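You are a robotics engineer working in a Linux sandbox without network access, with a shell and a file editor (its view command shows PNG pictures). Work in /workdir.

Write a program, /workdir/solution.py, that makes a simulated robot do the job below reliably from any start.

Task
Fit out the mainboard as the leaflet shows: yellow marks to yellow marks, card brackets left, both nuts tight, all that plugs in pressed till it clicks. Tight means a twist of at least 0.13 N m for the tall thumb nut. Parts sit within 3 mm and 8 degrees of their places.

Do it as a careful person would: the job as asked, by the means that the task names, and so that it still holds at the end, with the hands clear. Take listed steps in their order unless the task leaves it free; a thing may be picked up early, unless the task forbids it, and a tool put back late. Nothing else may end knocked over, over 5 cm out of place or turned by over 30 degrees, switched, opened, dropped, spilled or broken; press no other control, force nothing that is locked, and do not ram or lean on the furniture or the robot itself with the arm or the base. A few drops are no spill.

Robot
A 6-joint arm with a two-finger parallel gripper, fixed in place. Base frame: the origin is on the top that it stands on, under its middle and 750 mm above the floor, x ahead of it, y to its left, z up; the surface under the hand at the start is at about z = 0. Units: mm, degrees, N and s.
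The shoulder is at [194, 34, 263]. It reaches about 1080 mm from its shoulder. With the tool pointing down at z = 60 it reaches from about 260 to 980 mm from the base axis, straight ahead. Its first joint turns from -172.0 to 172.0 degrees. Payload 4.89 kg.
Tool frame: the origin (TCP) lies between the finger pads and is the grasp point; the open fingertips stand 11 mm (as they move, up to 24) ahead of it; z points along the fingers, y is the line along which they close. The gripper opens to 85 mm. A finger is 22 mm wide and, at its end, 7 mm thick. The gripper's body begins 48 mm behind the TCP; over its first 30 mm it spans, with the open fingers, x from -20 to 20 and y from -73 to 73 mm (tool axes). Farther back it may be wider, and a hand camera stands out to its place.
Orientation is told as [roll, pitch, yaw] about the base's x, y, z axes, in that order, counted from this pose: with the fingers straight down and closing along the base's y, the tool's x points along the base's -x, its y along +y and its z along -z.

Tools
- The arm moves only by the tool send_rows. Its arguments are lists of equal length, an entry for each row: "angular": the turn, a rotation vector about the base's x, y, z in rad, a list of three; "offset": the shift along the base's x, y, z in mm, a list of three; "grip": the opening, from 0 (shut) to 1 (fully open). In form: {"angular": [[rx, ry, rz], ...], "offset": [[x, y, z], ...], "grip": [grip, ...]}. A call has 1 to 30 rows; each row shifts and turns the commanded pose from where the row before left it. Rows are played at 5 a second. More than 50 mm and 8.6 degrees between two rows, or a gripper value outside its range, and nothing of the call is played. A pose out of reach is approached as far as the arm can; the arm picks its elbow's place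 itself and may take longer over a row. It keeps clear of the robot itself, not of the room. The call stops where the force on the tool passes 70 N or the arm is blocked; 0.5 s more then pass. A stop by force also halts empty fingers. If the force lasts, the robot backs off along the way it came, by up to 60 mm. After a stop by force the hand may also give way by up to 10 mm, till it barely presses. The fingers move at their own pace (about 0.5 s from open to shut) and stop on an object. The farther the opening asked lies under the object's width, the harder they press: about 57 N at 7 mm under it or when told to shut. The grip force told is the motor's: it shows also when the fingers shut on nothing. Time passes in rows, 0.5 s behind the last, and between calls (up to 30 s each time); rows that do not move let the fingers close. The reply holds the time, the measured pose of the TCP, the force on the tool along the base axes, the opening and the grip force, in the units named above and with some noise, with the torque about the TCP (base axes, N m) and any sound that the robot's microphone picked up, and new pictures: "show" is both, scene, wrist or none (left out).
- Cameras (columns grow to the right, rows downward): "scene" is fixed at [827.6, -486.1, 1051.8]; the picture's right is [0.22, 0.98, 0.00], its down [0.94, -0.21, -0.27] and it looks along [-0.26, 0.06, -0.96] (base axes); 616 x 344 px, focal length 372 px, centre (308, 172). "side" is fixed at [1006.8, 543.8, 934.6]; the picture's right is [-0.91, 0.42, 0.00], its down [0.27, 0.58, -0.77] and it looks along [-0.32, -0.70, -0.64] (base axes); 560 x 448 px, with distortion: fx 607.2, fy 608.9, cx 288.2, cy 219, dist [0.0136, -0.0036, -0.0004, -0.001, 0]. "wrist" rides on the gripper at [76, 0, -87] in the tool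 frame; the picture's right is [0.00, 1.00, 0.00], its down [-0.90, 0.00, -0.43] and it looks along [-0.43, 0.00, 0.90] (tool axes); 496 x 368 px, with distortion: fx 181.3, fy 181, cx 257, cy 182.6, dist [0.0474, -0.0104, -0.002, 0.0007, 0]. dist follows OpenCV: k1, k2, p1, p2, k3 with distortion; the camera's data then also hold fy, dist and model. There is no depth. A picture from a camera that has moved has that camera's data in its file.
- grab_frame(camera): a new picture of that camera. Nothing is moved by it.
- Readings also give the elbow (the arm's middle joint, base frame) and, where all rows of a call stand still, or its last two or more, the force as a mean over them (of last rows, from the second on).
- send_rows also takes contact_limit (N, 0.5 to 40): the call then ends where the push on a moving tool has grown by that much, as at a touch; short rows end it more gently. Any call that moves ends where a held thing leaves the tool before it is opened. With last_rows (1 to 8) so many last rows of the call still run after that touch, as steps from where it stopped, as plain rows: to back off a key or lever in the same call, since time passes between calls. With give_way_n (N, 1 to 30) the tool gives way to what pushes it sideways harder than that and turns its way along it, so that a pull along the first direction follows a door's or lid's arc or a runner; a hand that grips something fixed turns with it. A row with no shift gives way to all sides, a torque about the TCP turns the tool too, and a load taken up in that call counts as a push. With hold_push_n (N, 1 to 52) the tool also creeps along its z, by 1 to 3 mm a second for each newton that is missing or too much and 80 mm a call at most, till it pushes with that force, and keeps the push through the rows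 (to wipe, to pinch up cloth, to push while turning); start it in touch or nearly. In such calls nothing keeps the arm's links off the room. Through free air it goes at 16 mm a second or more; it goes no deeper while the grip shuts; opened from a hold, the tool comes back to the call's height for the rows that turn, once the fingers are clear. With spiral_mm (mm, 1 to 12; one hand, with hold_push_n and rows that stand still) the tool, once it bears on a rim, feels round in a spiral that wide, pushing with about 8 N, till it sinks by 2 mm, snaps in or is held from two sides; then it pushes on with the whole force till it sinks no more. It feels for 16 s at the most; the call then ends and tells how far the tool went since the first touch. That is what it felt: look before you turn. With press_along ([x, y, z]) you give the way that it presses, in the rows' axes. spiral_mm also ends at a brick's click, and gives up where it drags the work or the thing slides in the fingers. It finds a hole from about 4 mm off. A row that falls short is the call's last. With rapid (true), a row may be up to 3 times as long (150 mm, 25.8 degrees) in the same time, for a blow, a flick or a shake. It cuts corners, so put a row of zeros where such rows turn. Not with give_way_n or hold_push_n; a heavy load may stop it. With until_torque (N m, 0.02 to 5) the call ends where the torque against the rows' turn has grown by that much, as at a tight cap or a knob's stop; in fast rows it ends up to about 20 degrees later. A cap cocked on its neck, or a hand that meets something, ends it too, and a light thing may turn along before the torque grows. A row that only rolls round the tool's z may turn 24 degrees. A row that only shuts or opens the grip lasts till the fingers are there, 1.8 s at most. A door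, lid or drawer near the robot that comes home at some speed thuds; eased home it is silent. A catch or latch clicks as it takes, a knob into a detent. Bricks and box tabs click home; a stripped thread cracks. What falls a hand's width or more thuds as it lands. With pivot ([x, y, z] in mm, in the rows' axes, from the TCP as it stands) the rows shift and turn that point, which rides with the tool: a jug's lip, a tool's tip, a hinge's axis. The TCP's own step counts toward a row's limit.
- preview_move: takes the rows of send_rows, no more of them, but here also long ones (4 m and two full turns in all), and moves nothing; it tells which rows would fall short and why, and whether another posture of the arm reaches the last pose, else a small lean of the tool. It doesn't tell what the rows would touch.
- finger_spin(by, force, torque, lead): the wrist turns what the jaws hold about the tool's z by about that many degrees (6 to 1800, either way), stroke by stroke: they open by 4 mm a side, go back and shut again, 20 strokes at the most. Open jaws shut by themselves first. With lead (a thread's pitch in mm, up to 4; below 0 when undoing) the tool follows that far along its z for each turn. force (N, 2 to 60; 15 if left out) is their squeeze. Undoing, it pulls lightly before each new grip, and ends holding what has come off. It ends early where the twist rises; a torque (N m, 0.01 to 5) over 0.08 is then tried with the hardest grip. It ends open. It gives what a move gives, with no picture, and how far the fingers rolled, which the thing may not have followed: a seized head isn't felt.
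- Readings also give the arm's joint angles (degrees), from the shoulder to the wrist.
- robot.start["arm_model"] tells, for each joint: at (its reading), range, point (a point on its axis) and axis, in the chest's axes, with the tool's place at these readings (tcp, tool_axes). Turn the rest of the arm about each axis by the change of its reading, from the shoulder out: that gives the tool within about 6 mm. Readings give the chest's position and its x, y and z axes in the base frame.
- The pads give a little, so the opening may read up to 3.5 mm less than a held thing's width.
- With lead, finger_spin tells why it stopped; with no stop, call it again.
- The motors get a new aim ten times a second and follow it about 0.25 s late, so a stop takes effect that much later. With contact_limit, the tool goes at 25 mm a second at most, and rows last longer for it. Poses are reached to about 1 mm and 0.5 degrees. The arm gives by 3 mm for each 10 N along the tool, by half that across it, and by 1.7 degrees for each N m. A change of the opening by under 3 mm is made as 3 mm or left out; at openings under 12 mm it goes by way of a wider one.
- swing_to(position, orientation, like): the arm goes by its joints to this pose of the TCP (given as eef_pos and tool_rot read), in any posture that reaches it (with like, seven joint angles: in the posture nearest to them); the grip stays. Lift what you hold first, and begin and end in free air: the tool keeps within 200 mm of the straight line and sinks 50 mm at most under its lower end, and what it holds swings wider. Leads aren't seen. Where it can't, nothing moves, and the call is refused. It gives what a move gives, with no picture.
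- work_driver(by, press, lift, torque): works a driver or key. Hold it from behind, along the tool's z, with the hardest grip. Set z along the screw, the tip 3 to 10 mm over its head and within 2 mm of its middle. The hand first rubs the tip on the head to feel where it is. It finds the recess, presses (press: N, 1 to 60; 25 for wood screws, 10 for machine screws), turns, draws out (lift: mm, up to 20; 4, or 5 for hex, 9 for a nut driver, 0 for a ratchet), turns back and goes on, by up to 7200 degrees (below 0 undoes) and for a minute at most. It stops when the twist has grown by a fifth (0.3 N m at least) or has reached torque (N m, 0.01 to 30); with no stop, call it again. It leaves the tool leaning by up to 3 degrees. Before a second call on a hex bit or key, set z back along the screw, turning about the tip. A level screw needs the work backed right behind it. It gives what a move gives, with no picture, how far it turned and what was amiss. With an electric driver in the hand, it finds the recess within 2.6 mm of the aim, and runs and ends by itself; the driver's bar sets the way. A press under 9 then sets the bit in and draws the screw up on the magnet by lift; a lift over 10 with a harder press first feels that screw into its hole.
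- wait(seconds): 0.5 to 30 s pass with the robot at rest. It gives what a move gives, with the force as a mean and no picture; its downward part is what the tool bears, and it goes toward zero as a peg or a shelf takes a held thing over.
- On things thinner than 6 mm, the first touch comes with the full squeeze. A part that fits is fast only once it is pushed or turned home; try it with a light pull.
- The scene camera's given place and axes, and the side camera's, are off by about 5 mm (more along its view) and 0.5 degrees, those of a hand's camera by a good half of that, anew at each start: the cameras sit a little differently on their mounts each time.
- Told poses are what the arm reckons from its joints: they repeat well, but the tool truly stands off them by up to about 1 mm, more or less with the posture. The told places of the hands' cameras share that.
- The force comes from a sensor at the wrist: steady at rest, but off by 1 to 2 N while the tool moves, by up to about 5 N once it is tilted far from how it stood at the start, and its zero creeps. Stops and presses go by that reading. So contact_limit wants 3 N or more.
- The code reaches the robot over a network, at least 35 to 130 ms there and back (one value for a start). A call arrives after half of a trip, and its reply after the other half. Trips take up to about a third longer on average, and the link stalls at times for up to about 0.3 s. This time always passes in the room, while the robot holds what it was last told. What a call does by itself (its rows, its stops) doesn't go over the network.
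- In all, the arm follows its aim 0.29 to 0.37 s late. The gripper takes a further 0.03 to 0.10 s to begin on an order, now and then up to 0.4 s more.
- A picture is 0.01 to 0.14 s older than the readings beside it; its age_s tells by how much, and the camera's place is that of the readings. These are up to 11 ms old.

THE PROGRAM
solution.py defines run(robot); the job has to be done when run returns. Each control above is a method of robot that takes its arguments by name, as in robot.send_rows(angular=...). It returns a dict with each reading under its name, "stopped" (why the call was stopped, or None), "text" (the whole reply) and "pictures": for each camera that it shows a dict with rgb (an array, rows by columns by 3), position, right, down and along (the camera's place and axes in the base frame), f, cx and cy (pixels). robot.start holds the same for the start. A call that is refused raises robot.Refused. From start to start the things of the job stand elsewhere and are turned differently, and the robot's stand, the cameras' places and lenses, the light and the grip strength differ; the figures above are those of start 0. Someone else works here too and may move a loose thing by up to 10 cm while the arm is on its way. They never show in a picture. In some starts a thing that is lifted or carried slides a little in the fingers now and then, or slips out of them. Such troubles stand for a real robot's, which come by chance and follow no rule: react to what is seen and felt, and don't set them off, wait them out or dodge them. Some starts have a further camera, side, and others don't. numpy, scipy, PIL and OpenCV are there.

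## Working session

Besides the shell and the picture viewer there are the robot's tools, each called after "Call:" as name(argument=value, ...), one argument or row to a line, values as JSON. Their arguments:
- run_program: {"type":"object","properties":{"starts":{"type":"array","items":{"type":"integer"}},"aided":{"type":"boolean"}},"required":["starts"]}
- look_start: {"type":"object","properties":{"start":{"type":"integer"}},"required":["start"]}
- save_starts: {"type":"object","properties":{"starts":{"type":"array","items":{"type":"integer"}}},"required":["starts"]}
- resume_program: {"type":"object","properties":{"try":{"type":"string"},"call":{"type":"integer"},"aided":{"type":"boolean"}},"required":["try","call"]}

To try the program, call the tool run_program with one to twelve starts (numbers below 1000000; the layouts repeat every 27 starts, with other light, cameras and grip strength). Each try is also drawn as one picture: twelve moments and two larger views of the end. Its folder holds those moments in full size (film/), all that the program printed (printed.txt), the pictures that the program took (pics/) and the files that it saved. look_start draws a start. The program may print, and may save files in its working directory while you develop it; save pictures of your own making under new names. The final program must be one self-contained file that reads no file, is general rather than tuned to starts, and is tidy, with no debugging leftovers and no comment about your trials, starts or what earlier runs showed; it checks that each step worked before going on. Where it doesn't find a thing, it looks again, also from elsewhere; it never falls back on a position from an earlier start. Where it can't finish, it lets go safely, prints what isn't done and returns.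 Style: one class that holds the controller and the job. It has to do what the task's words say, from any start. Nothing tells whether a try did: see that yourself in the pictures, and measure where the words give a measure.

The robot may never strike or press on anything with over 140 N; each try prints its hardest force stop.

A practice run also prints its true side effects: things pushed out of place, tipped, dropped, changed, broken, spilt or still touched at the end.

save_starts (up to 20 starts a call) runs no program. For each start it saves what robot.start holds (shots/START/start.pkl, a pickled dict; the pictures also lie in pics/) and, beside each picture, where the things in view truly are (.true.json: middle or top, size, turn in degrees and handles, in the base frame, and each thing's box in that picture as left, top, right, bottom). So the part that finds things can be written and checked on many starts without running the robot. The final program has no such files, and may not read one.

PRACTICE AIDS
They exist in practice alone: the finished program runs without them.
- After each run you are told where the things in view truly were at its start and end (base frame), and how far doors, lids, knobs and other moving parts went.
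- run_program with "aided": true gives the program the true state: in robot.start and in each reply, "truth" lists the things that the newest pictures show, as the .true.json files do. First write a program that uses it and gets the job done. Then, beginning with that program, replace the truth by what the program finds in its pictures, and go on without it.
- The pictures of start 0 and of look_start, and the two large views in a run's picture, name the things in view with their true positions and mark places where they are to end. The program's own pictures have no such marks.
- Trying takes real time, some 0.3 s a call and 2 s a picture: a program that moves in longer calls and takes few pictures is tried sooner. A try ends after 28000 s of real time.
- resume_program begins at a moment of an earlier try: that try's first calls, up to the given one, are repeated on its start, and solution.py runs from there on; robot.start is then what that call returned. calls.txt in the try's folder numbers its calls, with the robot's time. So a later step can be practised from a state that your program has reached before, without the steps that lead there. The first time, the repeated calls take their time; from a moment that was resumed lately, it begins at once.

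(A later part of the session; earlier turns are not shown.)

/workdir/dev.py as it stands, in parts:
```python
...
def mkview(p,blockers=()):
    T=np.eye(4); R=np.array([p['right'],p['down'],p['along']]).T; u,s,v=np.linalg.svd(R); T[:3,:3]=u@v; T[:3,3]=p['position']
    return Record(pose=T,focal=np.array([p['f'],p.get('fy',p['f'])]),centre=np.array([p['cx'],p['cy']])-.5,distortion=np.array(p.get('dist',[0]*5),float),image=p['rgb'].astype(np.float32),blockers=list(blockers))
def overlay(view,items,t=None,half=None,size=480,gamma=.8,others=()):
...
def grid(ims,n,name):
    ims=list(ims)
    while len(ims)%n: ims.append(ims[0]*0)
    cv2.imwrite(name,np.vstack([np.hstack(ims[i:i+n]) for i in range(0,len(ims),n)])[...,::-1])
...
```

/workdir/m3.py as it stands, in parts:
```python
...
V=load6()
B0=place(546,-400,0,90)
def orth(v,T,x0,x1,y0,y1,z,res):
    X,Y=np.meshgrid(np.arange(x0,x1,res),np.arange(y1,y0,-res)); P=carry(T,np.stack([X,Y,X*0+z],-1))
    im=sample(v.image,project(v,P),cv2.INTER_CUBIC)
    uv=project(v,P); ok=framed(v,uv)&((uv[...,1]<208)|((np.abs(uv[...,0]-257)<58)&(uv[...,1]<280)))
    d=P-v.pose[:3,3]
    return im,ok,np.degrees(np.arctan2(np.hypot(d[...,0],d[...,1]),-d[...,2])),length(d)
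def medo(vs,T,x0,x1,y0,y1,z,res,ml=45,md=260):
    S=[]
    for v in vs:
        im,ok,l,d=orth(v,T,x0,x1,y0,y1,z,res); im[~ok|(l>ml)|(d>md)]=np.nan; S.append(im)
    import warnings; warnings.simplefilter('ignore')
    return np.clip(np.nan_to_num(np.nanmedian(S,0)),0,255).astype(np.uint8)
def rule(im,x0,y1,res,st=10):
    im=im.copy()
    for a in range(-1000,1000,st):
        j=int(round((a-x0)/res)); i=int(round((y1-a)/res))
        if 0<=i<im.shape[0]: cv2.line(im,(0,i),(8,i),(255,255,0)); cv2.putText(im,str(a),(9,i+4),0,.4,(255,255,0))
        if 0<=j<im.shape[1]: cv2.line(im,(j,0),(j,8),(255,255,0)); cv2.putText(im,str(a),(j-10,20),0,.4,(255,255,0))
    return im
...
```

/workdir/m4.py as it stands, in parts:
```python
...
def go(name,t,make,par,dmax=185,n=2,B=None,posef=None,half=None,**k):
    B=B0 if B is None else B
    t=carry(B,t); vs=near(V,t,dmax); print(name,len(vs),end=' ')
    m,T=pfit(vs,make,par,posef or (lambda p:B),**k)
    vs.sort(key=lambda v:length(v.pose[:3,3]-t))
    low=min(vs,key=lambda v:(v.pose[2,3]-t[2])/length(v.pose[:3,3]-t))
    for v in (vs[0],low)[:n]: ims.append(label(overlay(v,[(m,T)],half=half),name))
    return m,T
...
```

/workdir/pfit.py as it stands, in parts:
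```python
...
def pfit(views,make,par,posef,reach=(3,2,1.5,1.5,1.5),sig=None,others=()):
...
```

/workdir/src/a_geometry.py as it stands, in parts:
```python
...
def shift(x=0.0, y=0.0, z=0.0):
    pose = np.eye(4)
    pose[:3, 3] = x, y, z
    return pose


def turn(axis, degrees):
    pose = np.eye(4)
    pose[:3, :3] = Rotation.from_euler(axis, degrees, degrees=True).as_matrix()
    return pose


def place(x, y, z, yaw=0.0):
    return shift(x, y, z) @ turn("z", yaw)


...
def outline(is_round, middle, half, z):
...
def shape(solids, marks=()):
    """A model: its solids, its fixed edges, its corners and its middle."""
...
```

View /workdir/v/a.png

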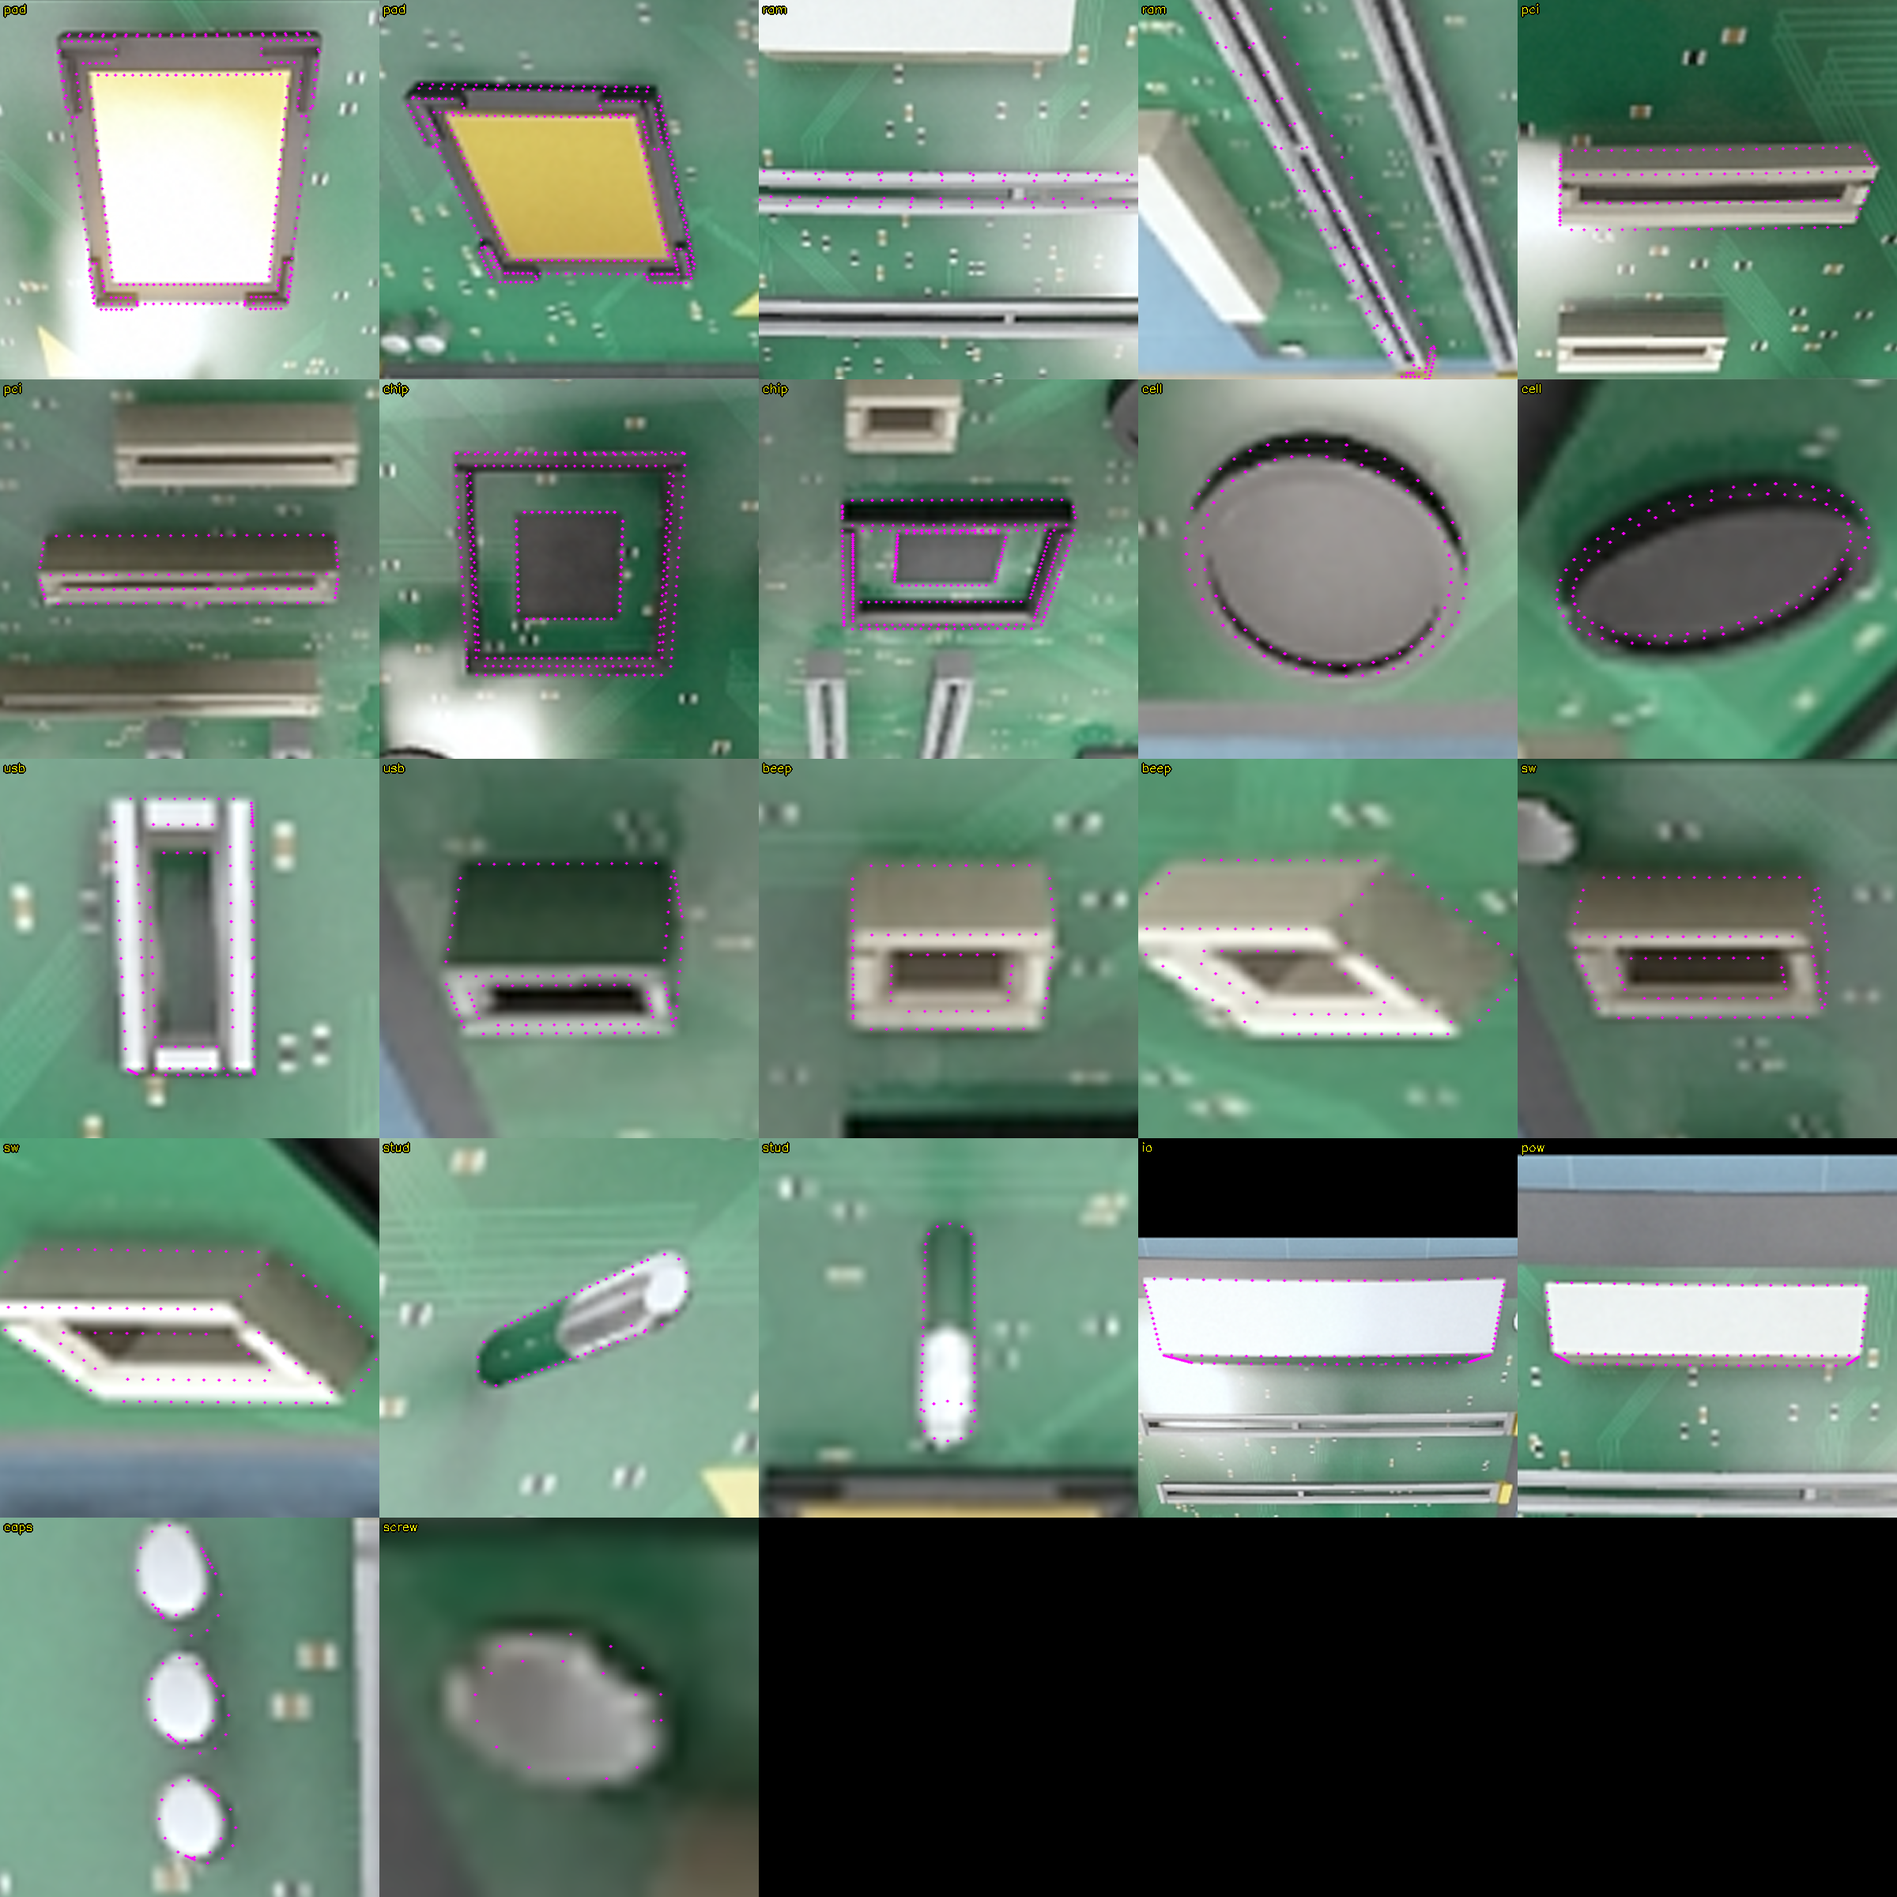

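```bash
cd /workdir
cat > m5.py <<'E'
from m4 import *
B0[:]=place(546.44,-400.05,0,90)
vs=[v for k in V if k not in('fingers',) for v in V[k]]
a=medo(vs,B0,150,420,-230,140,14,.35,ml=40,md=230); b=medo(vs,B0,-430,-160,-230,140,14,.35,ml=45,md=260)
cv2.imwrite('v/a.png',np.hstack([rule(b,-430,140,.35,20),rule(a,150,140,.35,20)])[...,::-1])
E
python m5.py
```

```text
bash:  1956 Killed                     python m5.py
```

View /workdir/v/a.png

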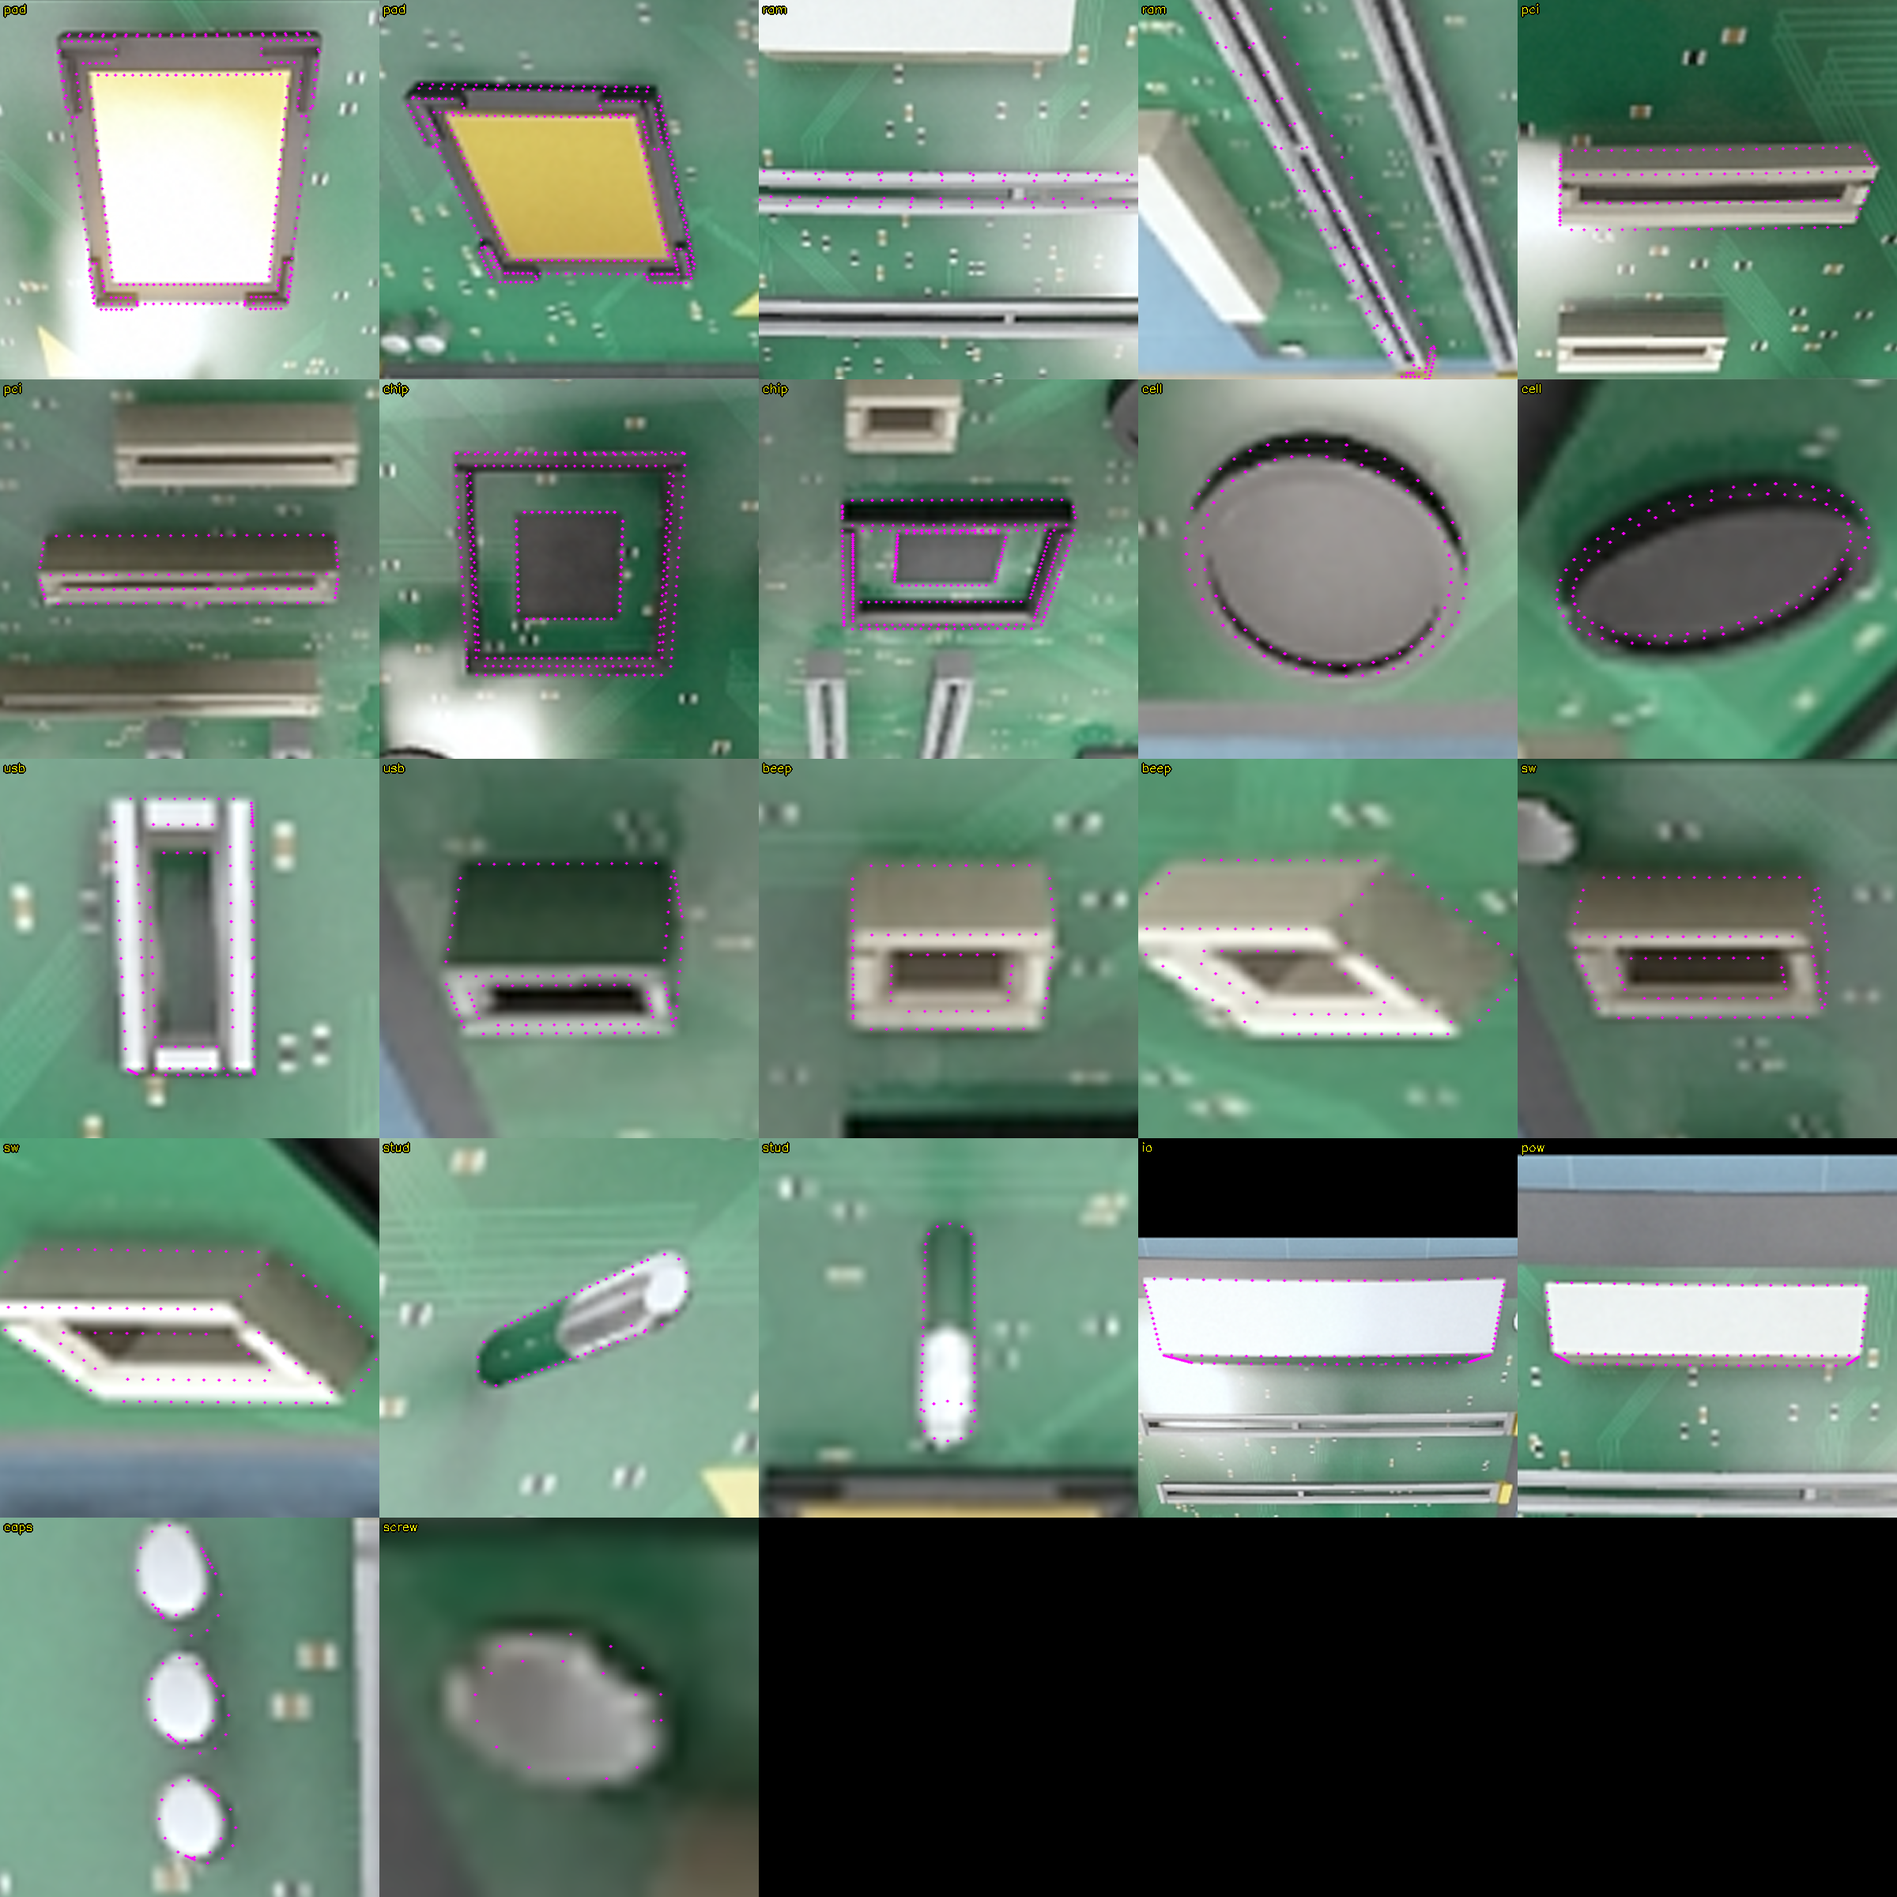

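```bash
cd /workdir && cat > m5.py <<'E'
from m4 import *
B0[:]=place(546.44,-400.05,0,90)
a=medo(V['nuts']+V['switch']+V['ram']+V['beeper']+V['cooler'],B0,150,420,-230,140,14,.5,ml=40,md=230); b=medo(V['cpu']+V['cell']+V['cards'],B0,-430,-160,-230,140,14,.5,ml=50,md=260)
cv2.imwrite('v/a.png',np.hstack([rule(b,-430,140,.5,20),rule(a,150,140,.5,20)])[...,::-1])
ims=[np.clip(v.image,0,255).astype(np.uint8)[:280] for v in V['lowcards']+V['lowram']+V['lowplug']+V['low'][:4]]
grid(ims,3,'v/b.png')
E
python m5.py && echo ok
```

```text
ok
```

View /workdir/v/a.png

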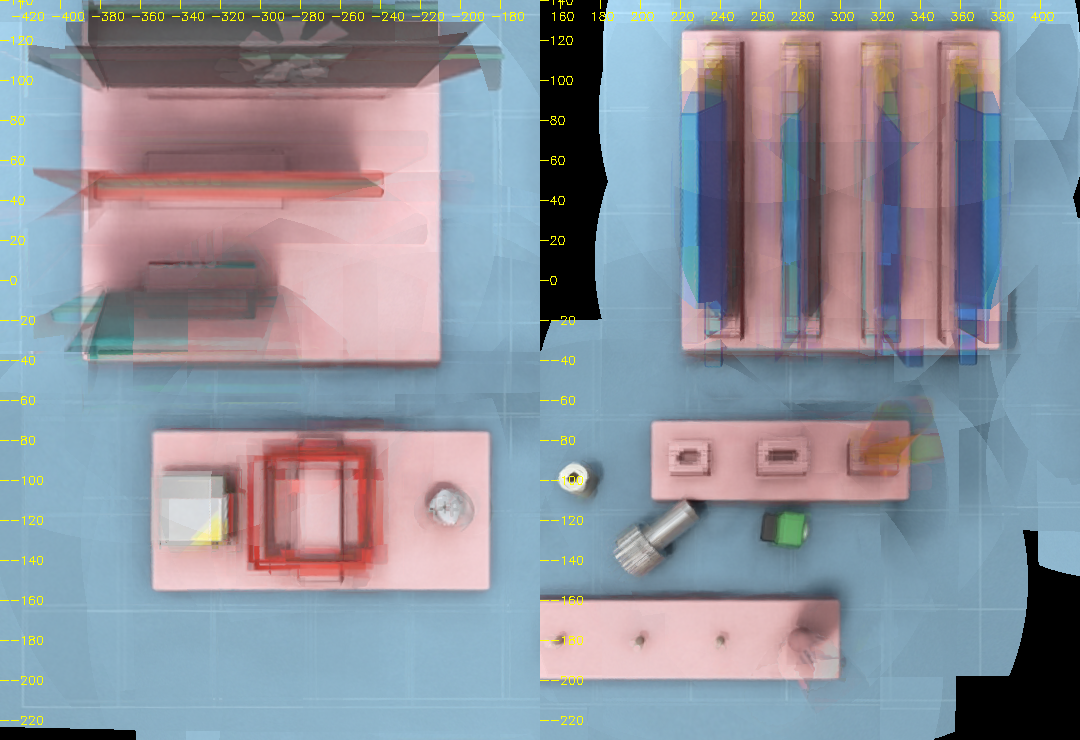

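View /workdir/v/b.png

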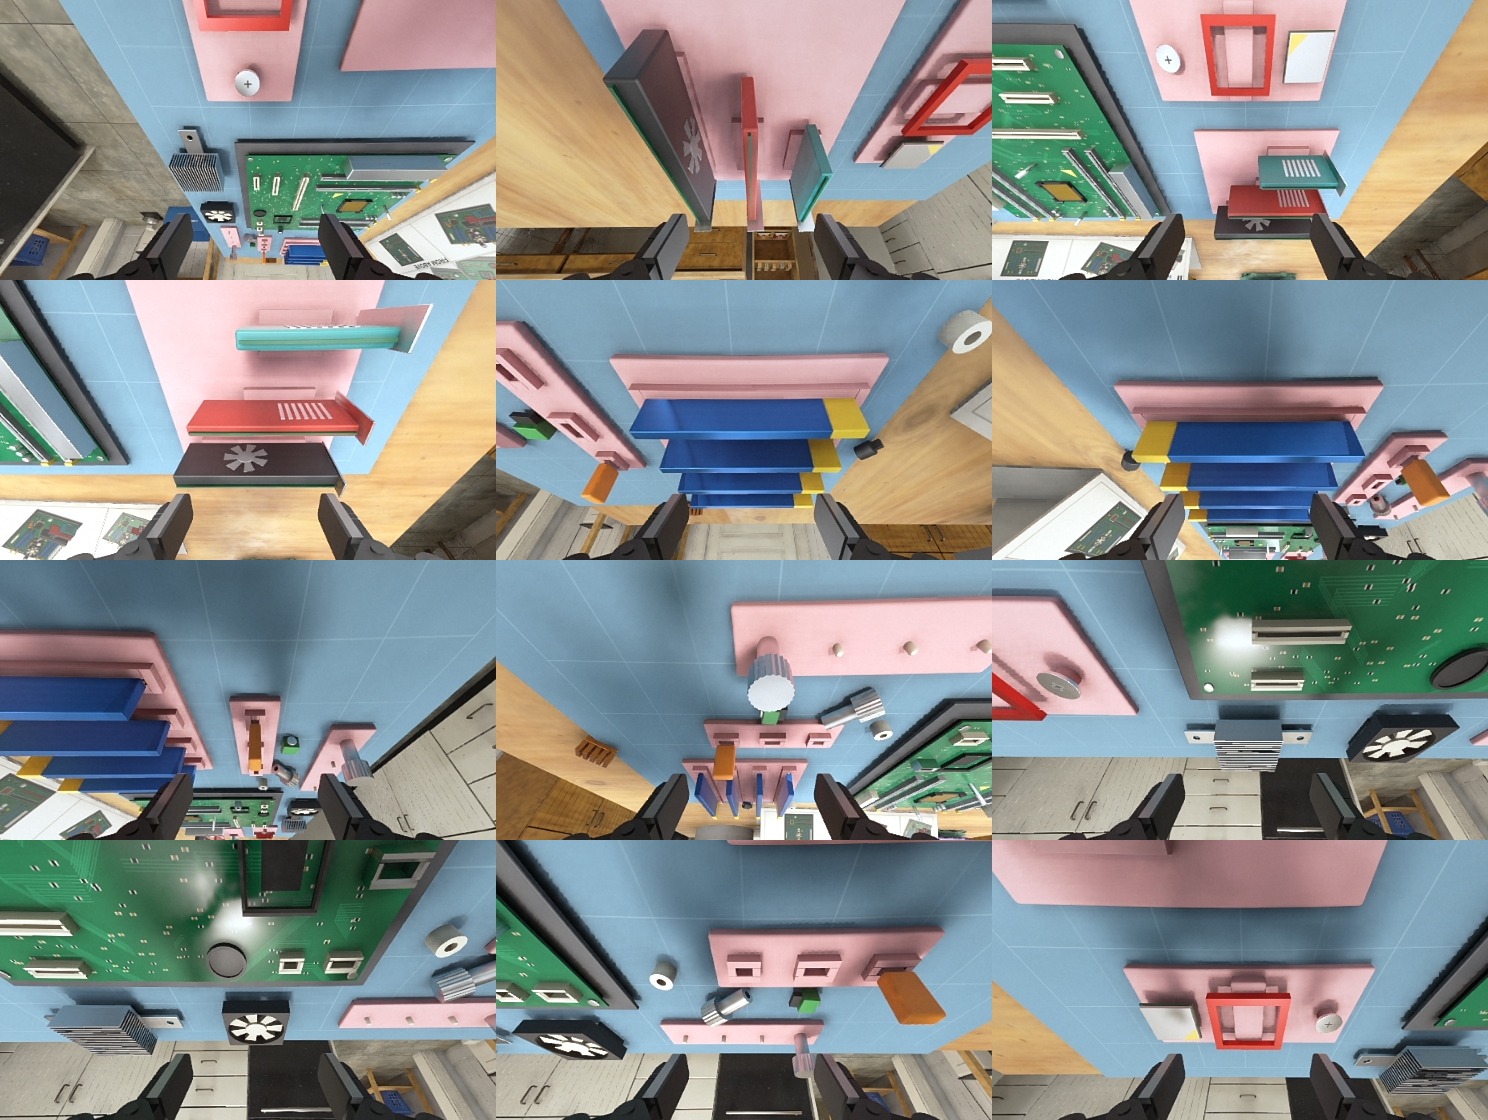

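```bash
cd /workdir && cat > m5.py <<'E'
from m4 import *
B0[:]=place(546.44,-400.05,0,90)
for n_,x,y,w,d in(('cards',-300,50,180,180),('cpu',-270,-115,170,80),('ram',300,45,160,160),('plug',270,-90,130,40),('pin',220,-180,160,40)):
    go(n_,[x,y,14],lambda p:shape([box(p.w,p.d,p.z0,p.z1,p.x,p.y)]),dict(x=x,y=y,w=w,d=d,z0=6,z1=14),dmax=260,n=0)
for x,l in((225,20),(270,25),(315,24)):
    go('sock',[x,-90,20],lambda p:shape([box(p.l,p.w,14,p.z1,p.x,p.y,bore=(p.bl,p.bw))]),dict(x=x,y=-90,l=l,w=17,z1=19,bl=l-11,bw=6),dmax=200,reach=(4,3,2,1.5,1.5))
go('pins',[220,-180,20],lambda p:shape([rod(p.w,14,p.z1,p.x+k*40,p.y) for k in range(3)]),dict(x=160,y=-180,w=4,z1=22),dmax=200,half=40,sig=dict(z1=4))
go('rib',[243,45,20],lambda p:shape([box(p.w,p.l,14,p.z1,p.x+k*38,p.y) for k in range(4)]),dict(x=243,y=45,w=18,l=146,z1=19),dmax=200,half=90)
go('ped',[-270,-115,20],lambda p:shape([box(p.w,p.l,14,p.z1,p.x,p.y),box(56.4,56.4,24,30.5,-270,-115,bore=(44.4,44.4))]),dict(x=-270,y=-115,w=24,l=70,z1=24),dmax=200)
for x,y,l in((-298,100,120),(-323,45,70),(-330,-10,55)):
  go('crib',[x,y,20],lambda p:shape([box(p.l,p.w,14,p.z1,p.x,p.y)]),dict(x=x,y=y,l=l,w=24,z1=19),dmax=240,reach=(6,4,3,2,1.5),sig=dict(w=5,y=4,l=4))
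grid([cv2.resize(i,(380,380),interpolation=cv2.INTER_AREA) for i in ims],5,'v/a.png')
E
python m5.py && echo ok
```

```text
cards 8 score 0.59  x=-299.83 y=49.33 w=179.62 d=178.63 z0=6.56(±0.3) z1=12.79
cpu 11 score 0.75  x=-269.89 y=-115.08 w=169.47 d=79.39 z0=5.90 z1=12.93
ram 12 score 0.56  x=300.10 y=45.16 w=159.99 d=159.58 z0=7.02 z1=12.75
plug 15 score 0.74  x=270.05 y=-89.79 w=129.60 d=39.48 z0=6.76 z1=12.92
pin 11 score 0.73  x=219.92 y=-180.04 w=159.45 d=39.70 z0=6.86 z1=12.72
sock 11 score 0.76  x=225.04 y=-89.73 l=20.18 w=16.48 z1=20.40 bl=10.24 bw=6.31
sock 13 score 0.74  x=270.05 y=-89.71 l=25.12 w=16.41 z1=20.53 bl=15.18 bw=6.24
sock 9 score 0.58  x=315.18 y=-89.66 l=24.19 w=16.01 z1=20.65 bl=14.64 bw=7.10
pins 9 score 0.66  x=160.16 y=-179.75 w=3.40 z1=22.01
rib 6 score 0.57  x=243.16 y=45.12 w=17.84 l=148.23 z1=20.99
ped 9 score 0.73  x=-269.93 y=-115.03 w=23.15 l=71.47 z1=22.80
crib 6 score 0.51  x=-297.21 y=101.55 l=117.46(±0.3) w=21.90 z1=21.47(±0.3)
crib 6 score 0.50  x=-322.26 y=44.39 l=67.10(±0.3) w=18.04 z1=21.82(±0.3)
crib 7 score 0.36  x=-329.51 y=-9.30 l=53.25 w=19.83 z1=21.40
ok
```

```bash
cd /workdir
cat > m6.py <<'E'
from m4 import *
B0[:]=place(546.44,-400.05,0,90)
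go('cell',[32,-104,26],lambda p:shape([rod(p.w,22.7,p.z1,p.x,p.y,bore=p.b),rod(p.b,22.6,p.zf,p.x,p.y)]),dict(x=32,y=-104,w=24.5,b=21,z1=26.5,zf=25),sig=dict(z1=1))
def cool(p):
    return shape([box(p.w,p.w,0,p.zb)]+[box(p.q,p.q,p.zb,p.h,i*p.s,j*p.s,edges='top' if max(abs(i),abs(j))<2 else 'all') for i in range(-2,3) for j in range(-2,3)])
vs=V['cooler']
for v in vs: ims.append(overlay(v,[(shape([box(1,1,0,1)]),place(605,64,12))],half=30))
m,T=pfit(vs,cool,dict(x=605,y=64,a=45,z=4,w=32,zb=4,h=16,s=6.5,q=4),lambda p:place(p.x,p.y,p.z,p.a),reach=(6,4,3,2,1.5,1.5),sig=dict(a=10,s=.3,q=.5))
for v in vs[:2]: ims.append(overlay(v,[(m,T)],half=30))
grid(ims,4,'v/a.png')
E
python m6.py && echo ok
```

```text
cell 13 score 0.59  x=32.26 y=-103.62 w=23.66 b=22.90 z1=24.95 zf=25.00(±2.0)
score 0.53  x=605.38 y=64.29 a=47.78 z=3.79(±1.0) w=31.18 zb=8.53(±1.0) h=10.13(±1.0) s=7.02 q=4.22
ok
```

View /workdir/v/a.png

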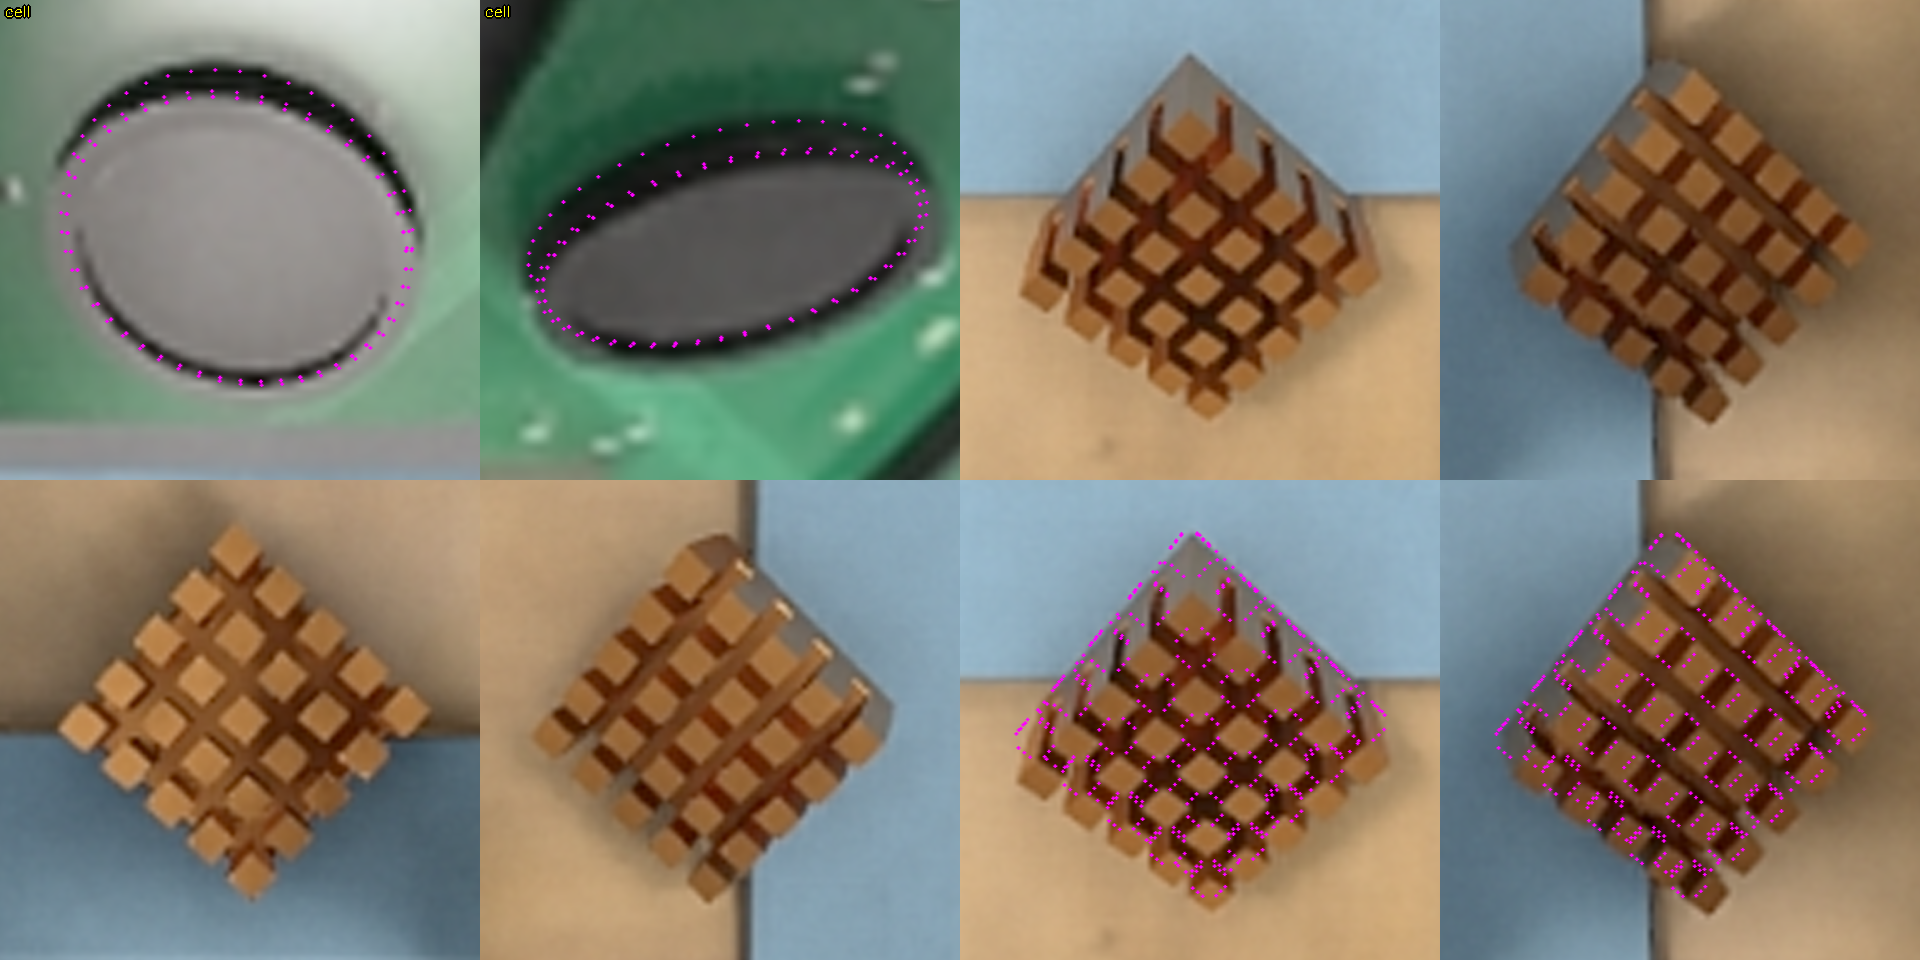

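```bash
cd /workdir && cat > m6.py <<'E'
from m4 import *
B0[:]=place(546.44,-400.05,0,90)
go('cell',[32,-104,26],lambda p:shape([rod(p.w,22.7,p.z1,p.x,p.y,bore=p.b),rod(p.b2,22.6,p.zf,p.x,p.y,edges='top')]),dict(x=32,y=-104,w=24.5,b=21.5,b2=21.3,z1=26.8,zf=24.5),sig=dict(z1=.5,w=.5,b=.5,b2=.5),reach=(1.5,1.5,1.5))
def cool(p):
    return shape([box(p.w,p.w,-p.h,0)],[outline(False,(i*p.s,j*p.s),np.array([p.q,p.q])/2,0) for i in range(-2,3) for j in range(-2,3)])
vs=V['cooler']
pf=lambda p:shift(p.x,p.y,p.z)@turn('x',p.t)@turn('y',p.u)@turn('z',p.a)
for z in(17,20):
  for t in(0,-10):
    m,T=pfit(vs,cool,dict(x=605,y=66,a=47,z=z,t=t,u=0,w=31.5,h=14,s=6.9,q=4.2),pf,reach=(4,3,2,1.5,1.5),sig=dict(a=10,s=.3,q=.5,t=5,u=5))
for v in vs[:2]: ims.append(overlay(v,[(m,T)],half=30))
grid(ims,4,'v/a.png')
E
python m6.py && echo ok
```

```text
cell 13 score 0.64  x=32.12 y=-103.88 w=24.84 b=20.92 b2=21.30(±0.5) z1=26.94 zf=24.50(±2.0)
score 0.80  x=605.30 y=66.71 a=47.95 z=21.86 t=-14.46(±0.4) u=0.34(±0.3) w=30.03 h=16.27(±0.4) s=6.49 q=4.17
score 0.80  x=605.30 y=66.71 a=47.95 z=21.86 t=-14.52(±0.4) u=0.36(±0.3) w=30.04 h=16.22(±0.4) s=6.49 q=4.17
score 0.80  x=605.30 y=66.71 a=47.95 z=21.87 t=-14.45(±0.4) u=0.35(±0.3) w=30.04 h=16.26(±0.4) s=6.49 q=4.17
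score 0.80  x=605.30 y=66.71 a=47.95 z=21.86 t=-14.51(±0.4) u=0.35(±0.3) w=30.04 h=16.23(±0.4) s=6.49 q=4.17
ok
```

View /workdir/v/a.png

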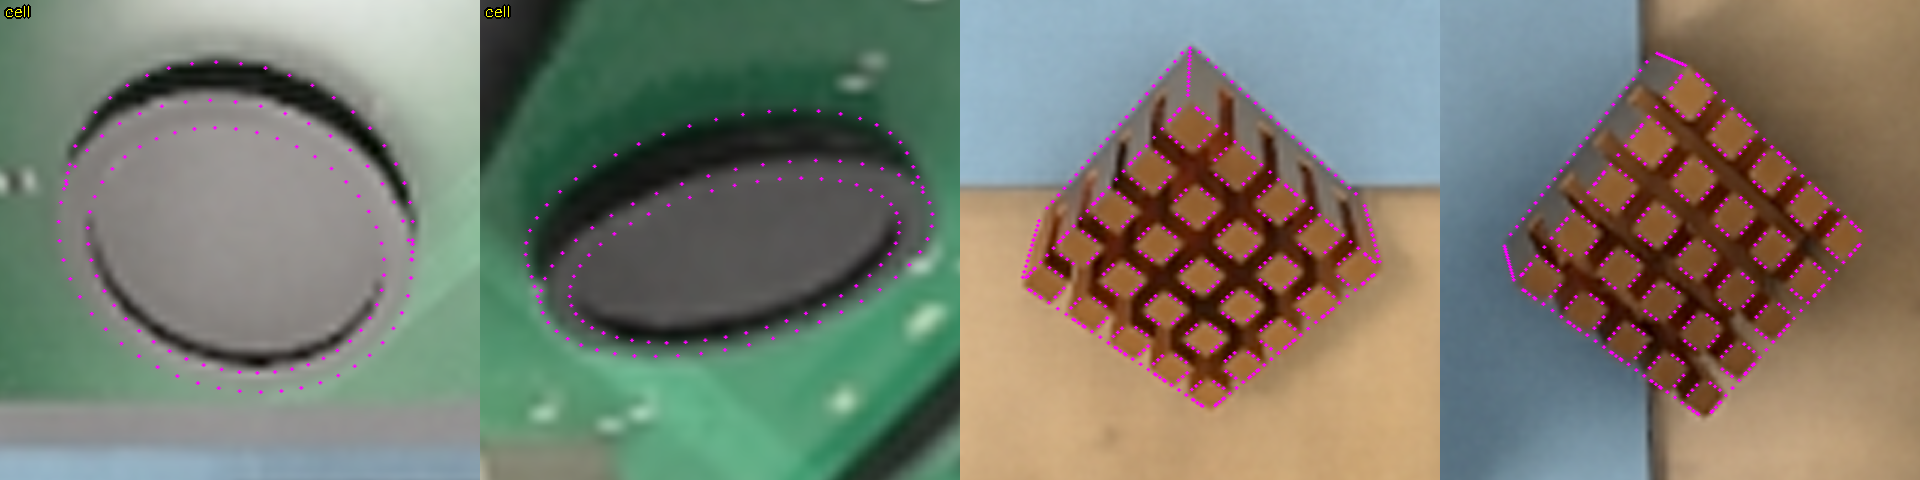

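```bash
cd /workdir
python - <<'E'
import pickle,numpy as np,json
for s in (0,):
    o=pickle.load(open(f'shots/{s}/start.pkl','rb'))
    print(o.keys()); print(o['arm_model']); print(o['text'][:1500])
A=[]
for s in range(40):
    o=pickle.load(open(f'shots/{s}/start.pkl','rb'))
    A.append(np.r_[o['chest position'],o['eef_pos'],o['tool_rot'],o['joint angles']])
A=np.array(A); print(A.min(0),A.max(0),sep='\n')
E
cat > m7.py <<'E'
from m4 import *
B0[:]=place(546.44,-400.05,0,90)
vs=[v for k in V if k not in('fingers',) for v in V[k]]
m,T=pfit(vs,lambda p:shape([box(p.w,p.d,0,6,p.x,p.y)]),dict(x=15,y=-35,w=900,d=380),lambda p:B0,reach=(25,15,8,4,2),sig=dict(x=20,y=20,w=30,d=30))
o=pickle.load(open('shots/6/start.pkl','rb'))
v=mkview(o['pictures']['scene']); im,ok,l,d=orth(v,B0,-560,660,-300,500,6,1.); 
cv2.imwrite('v/a.png',rule(np.clip(im,0,255).astype(np.uint8),-560,500,1.,50)[...,::-1])
E
python m7.py
```

```text
dict_keys(['stopped', 'text', 'clock', 'eef_pos', 'tool_rot', 'wrist_force', 'ft_torque', 'grip_width', 'grip_force', 'joint angles', 'elbow', 'chest position', 'chest axes', 'pictures', 'arm_model'])
{'at': [-75.61, 2.64, 0.0, 101.17, 103.87, 90.02, -75.58], 'range': [[-170.0, 170.0], [-95.0, 112.0], [0.0, 0.0], [2.0, 164.0], [-66.0, 273.0], [-170.0, 170.0], [-175.0, 175.0]], 'point': [[60.0, 0.0, 0.0], [193.7, 34.3, 0.0], [193.7, 34.3, 0.0], [71.6, -17.2, 424.6], [166.3, -385.9, 331.0], [289.3, -354.4, 331.0], [314.1, -451.3, 231.1]], 'axis': [[0.0, 0.0, 1.0], [0.9686, 0.2486, 0.0], [0.0, 0.0, 0.0], [0.9686, 0.2486, 0.0], [-0.9686, -0.2486, 0.0], [-0.2486, 0.9686, -0.0009], [-0.0002, -0.001, -1.0]], 'slides': [False, False, False, False, False, False, False], 'tcp': [314.1, -451.5, 89.0], 'tool_axes': [[-1.0, 0.0005, 0.0002], [0.0005, 1.0, -0.001], [-0.0002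, -0.001, -1.0]]}
clock: 0.0
eef_pos: [314.5, -451.5, 351.8]
tool_rot: [-0.1, 0.0, 0.0]
wrist_force: [0.0, 0.0, 0.0]
ft_torque: [0.0, 0.0, 0.0]
grip_width: 85.1
grip_force: 0.0
joint angles: [-75.6, 2.6, 0.0, 101.2, 103.9, 90.0, -75.6]
elbow: [72.0, -17.0, 688.1]
chest position: [0.1, -0.2, 263.1]
chest axes: [[1.0, 0.0004, 0.0], [-0.0004, 1.0, 0.0], [0.0, 0.0, 1.0]]
[-2.000e-01 -2.000e-01  2.627e+02  9.560e+01 -6.139e+02  2.528e+02
 -2.000e-01 -2.000e-01 -2.000e-01 -1.031e+02 -1.450e+01  0.000e+00
  8.720e+01  1.019e+02  8.980e+01 -1.031e+02]
[2.000e-01 2.000e-01 2.631e+02 5.953e+02 1.750e+02 3.589e+02 1.000e-01
 1.000e-01 4.000e-01 5.200e+00 1.820e+01 0.000e+00 1.216e+02 1.190e+02
 9.010e+01 5.100e+00]
score 0.62  x=18.04 y=-27.77 w=883.32 d=374.42
```

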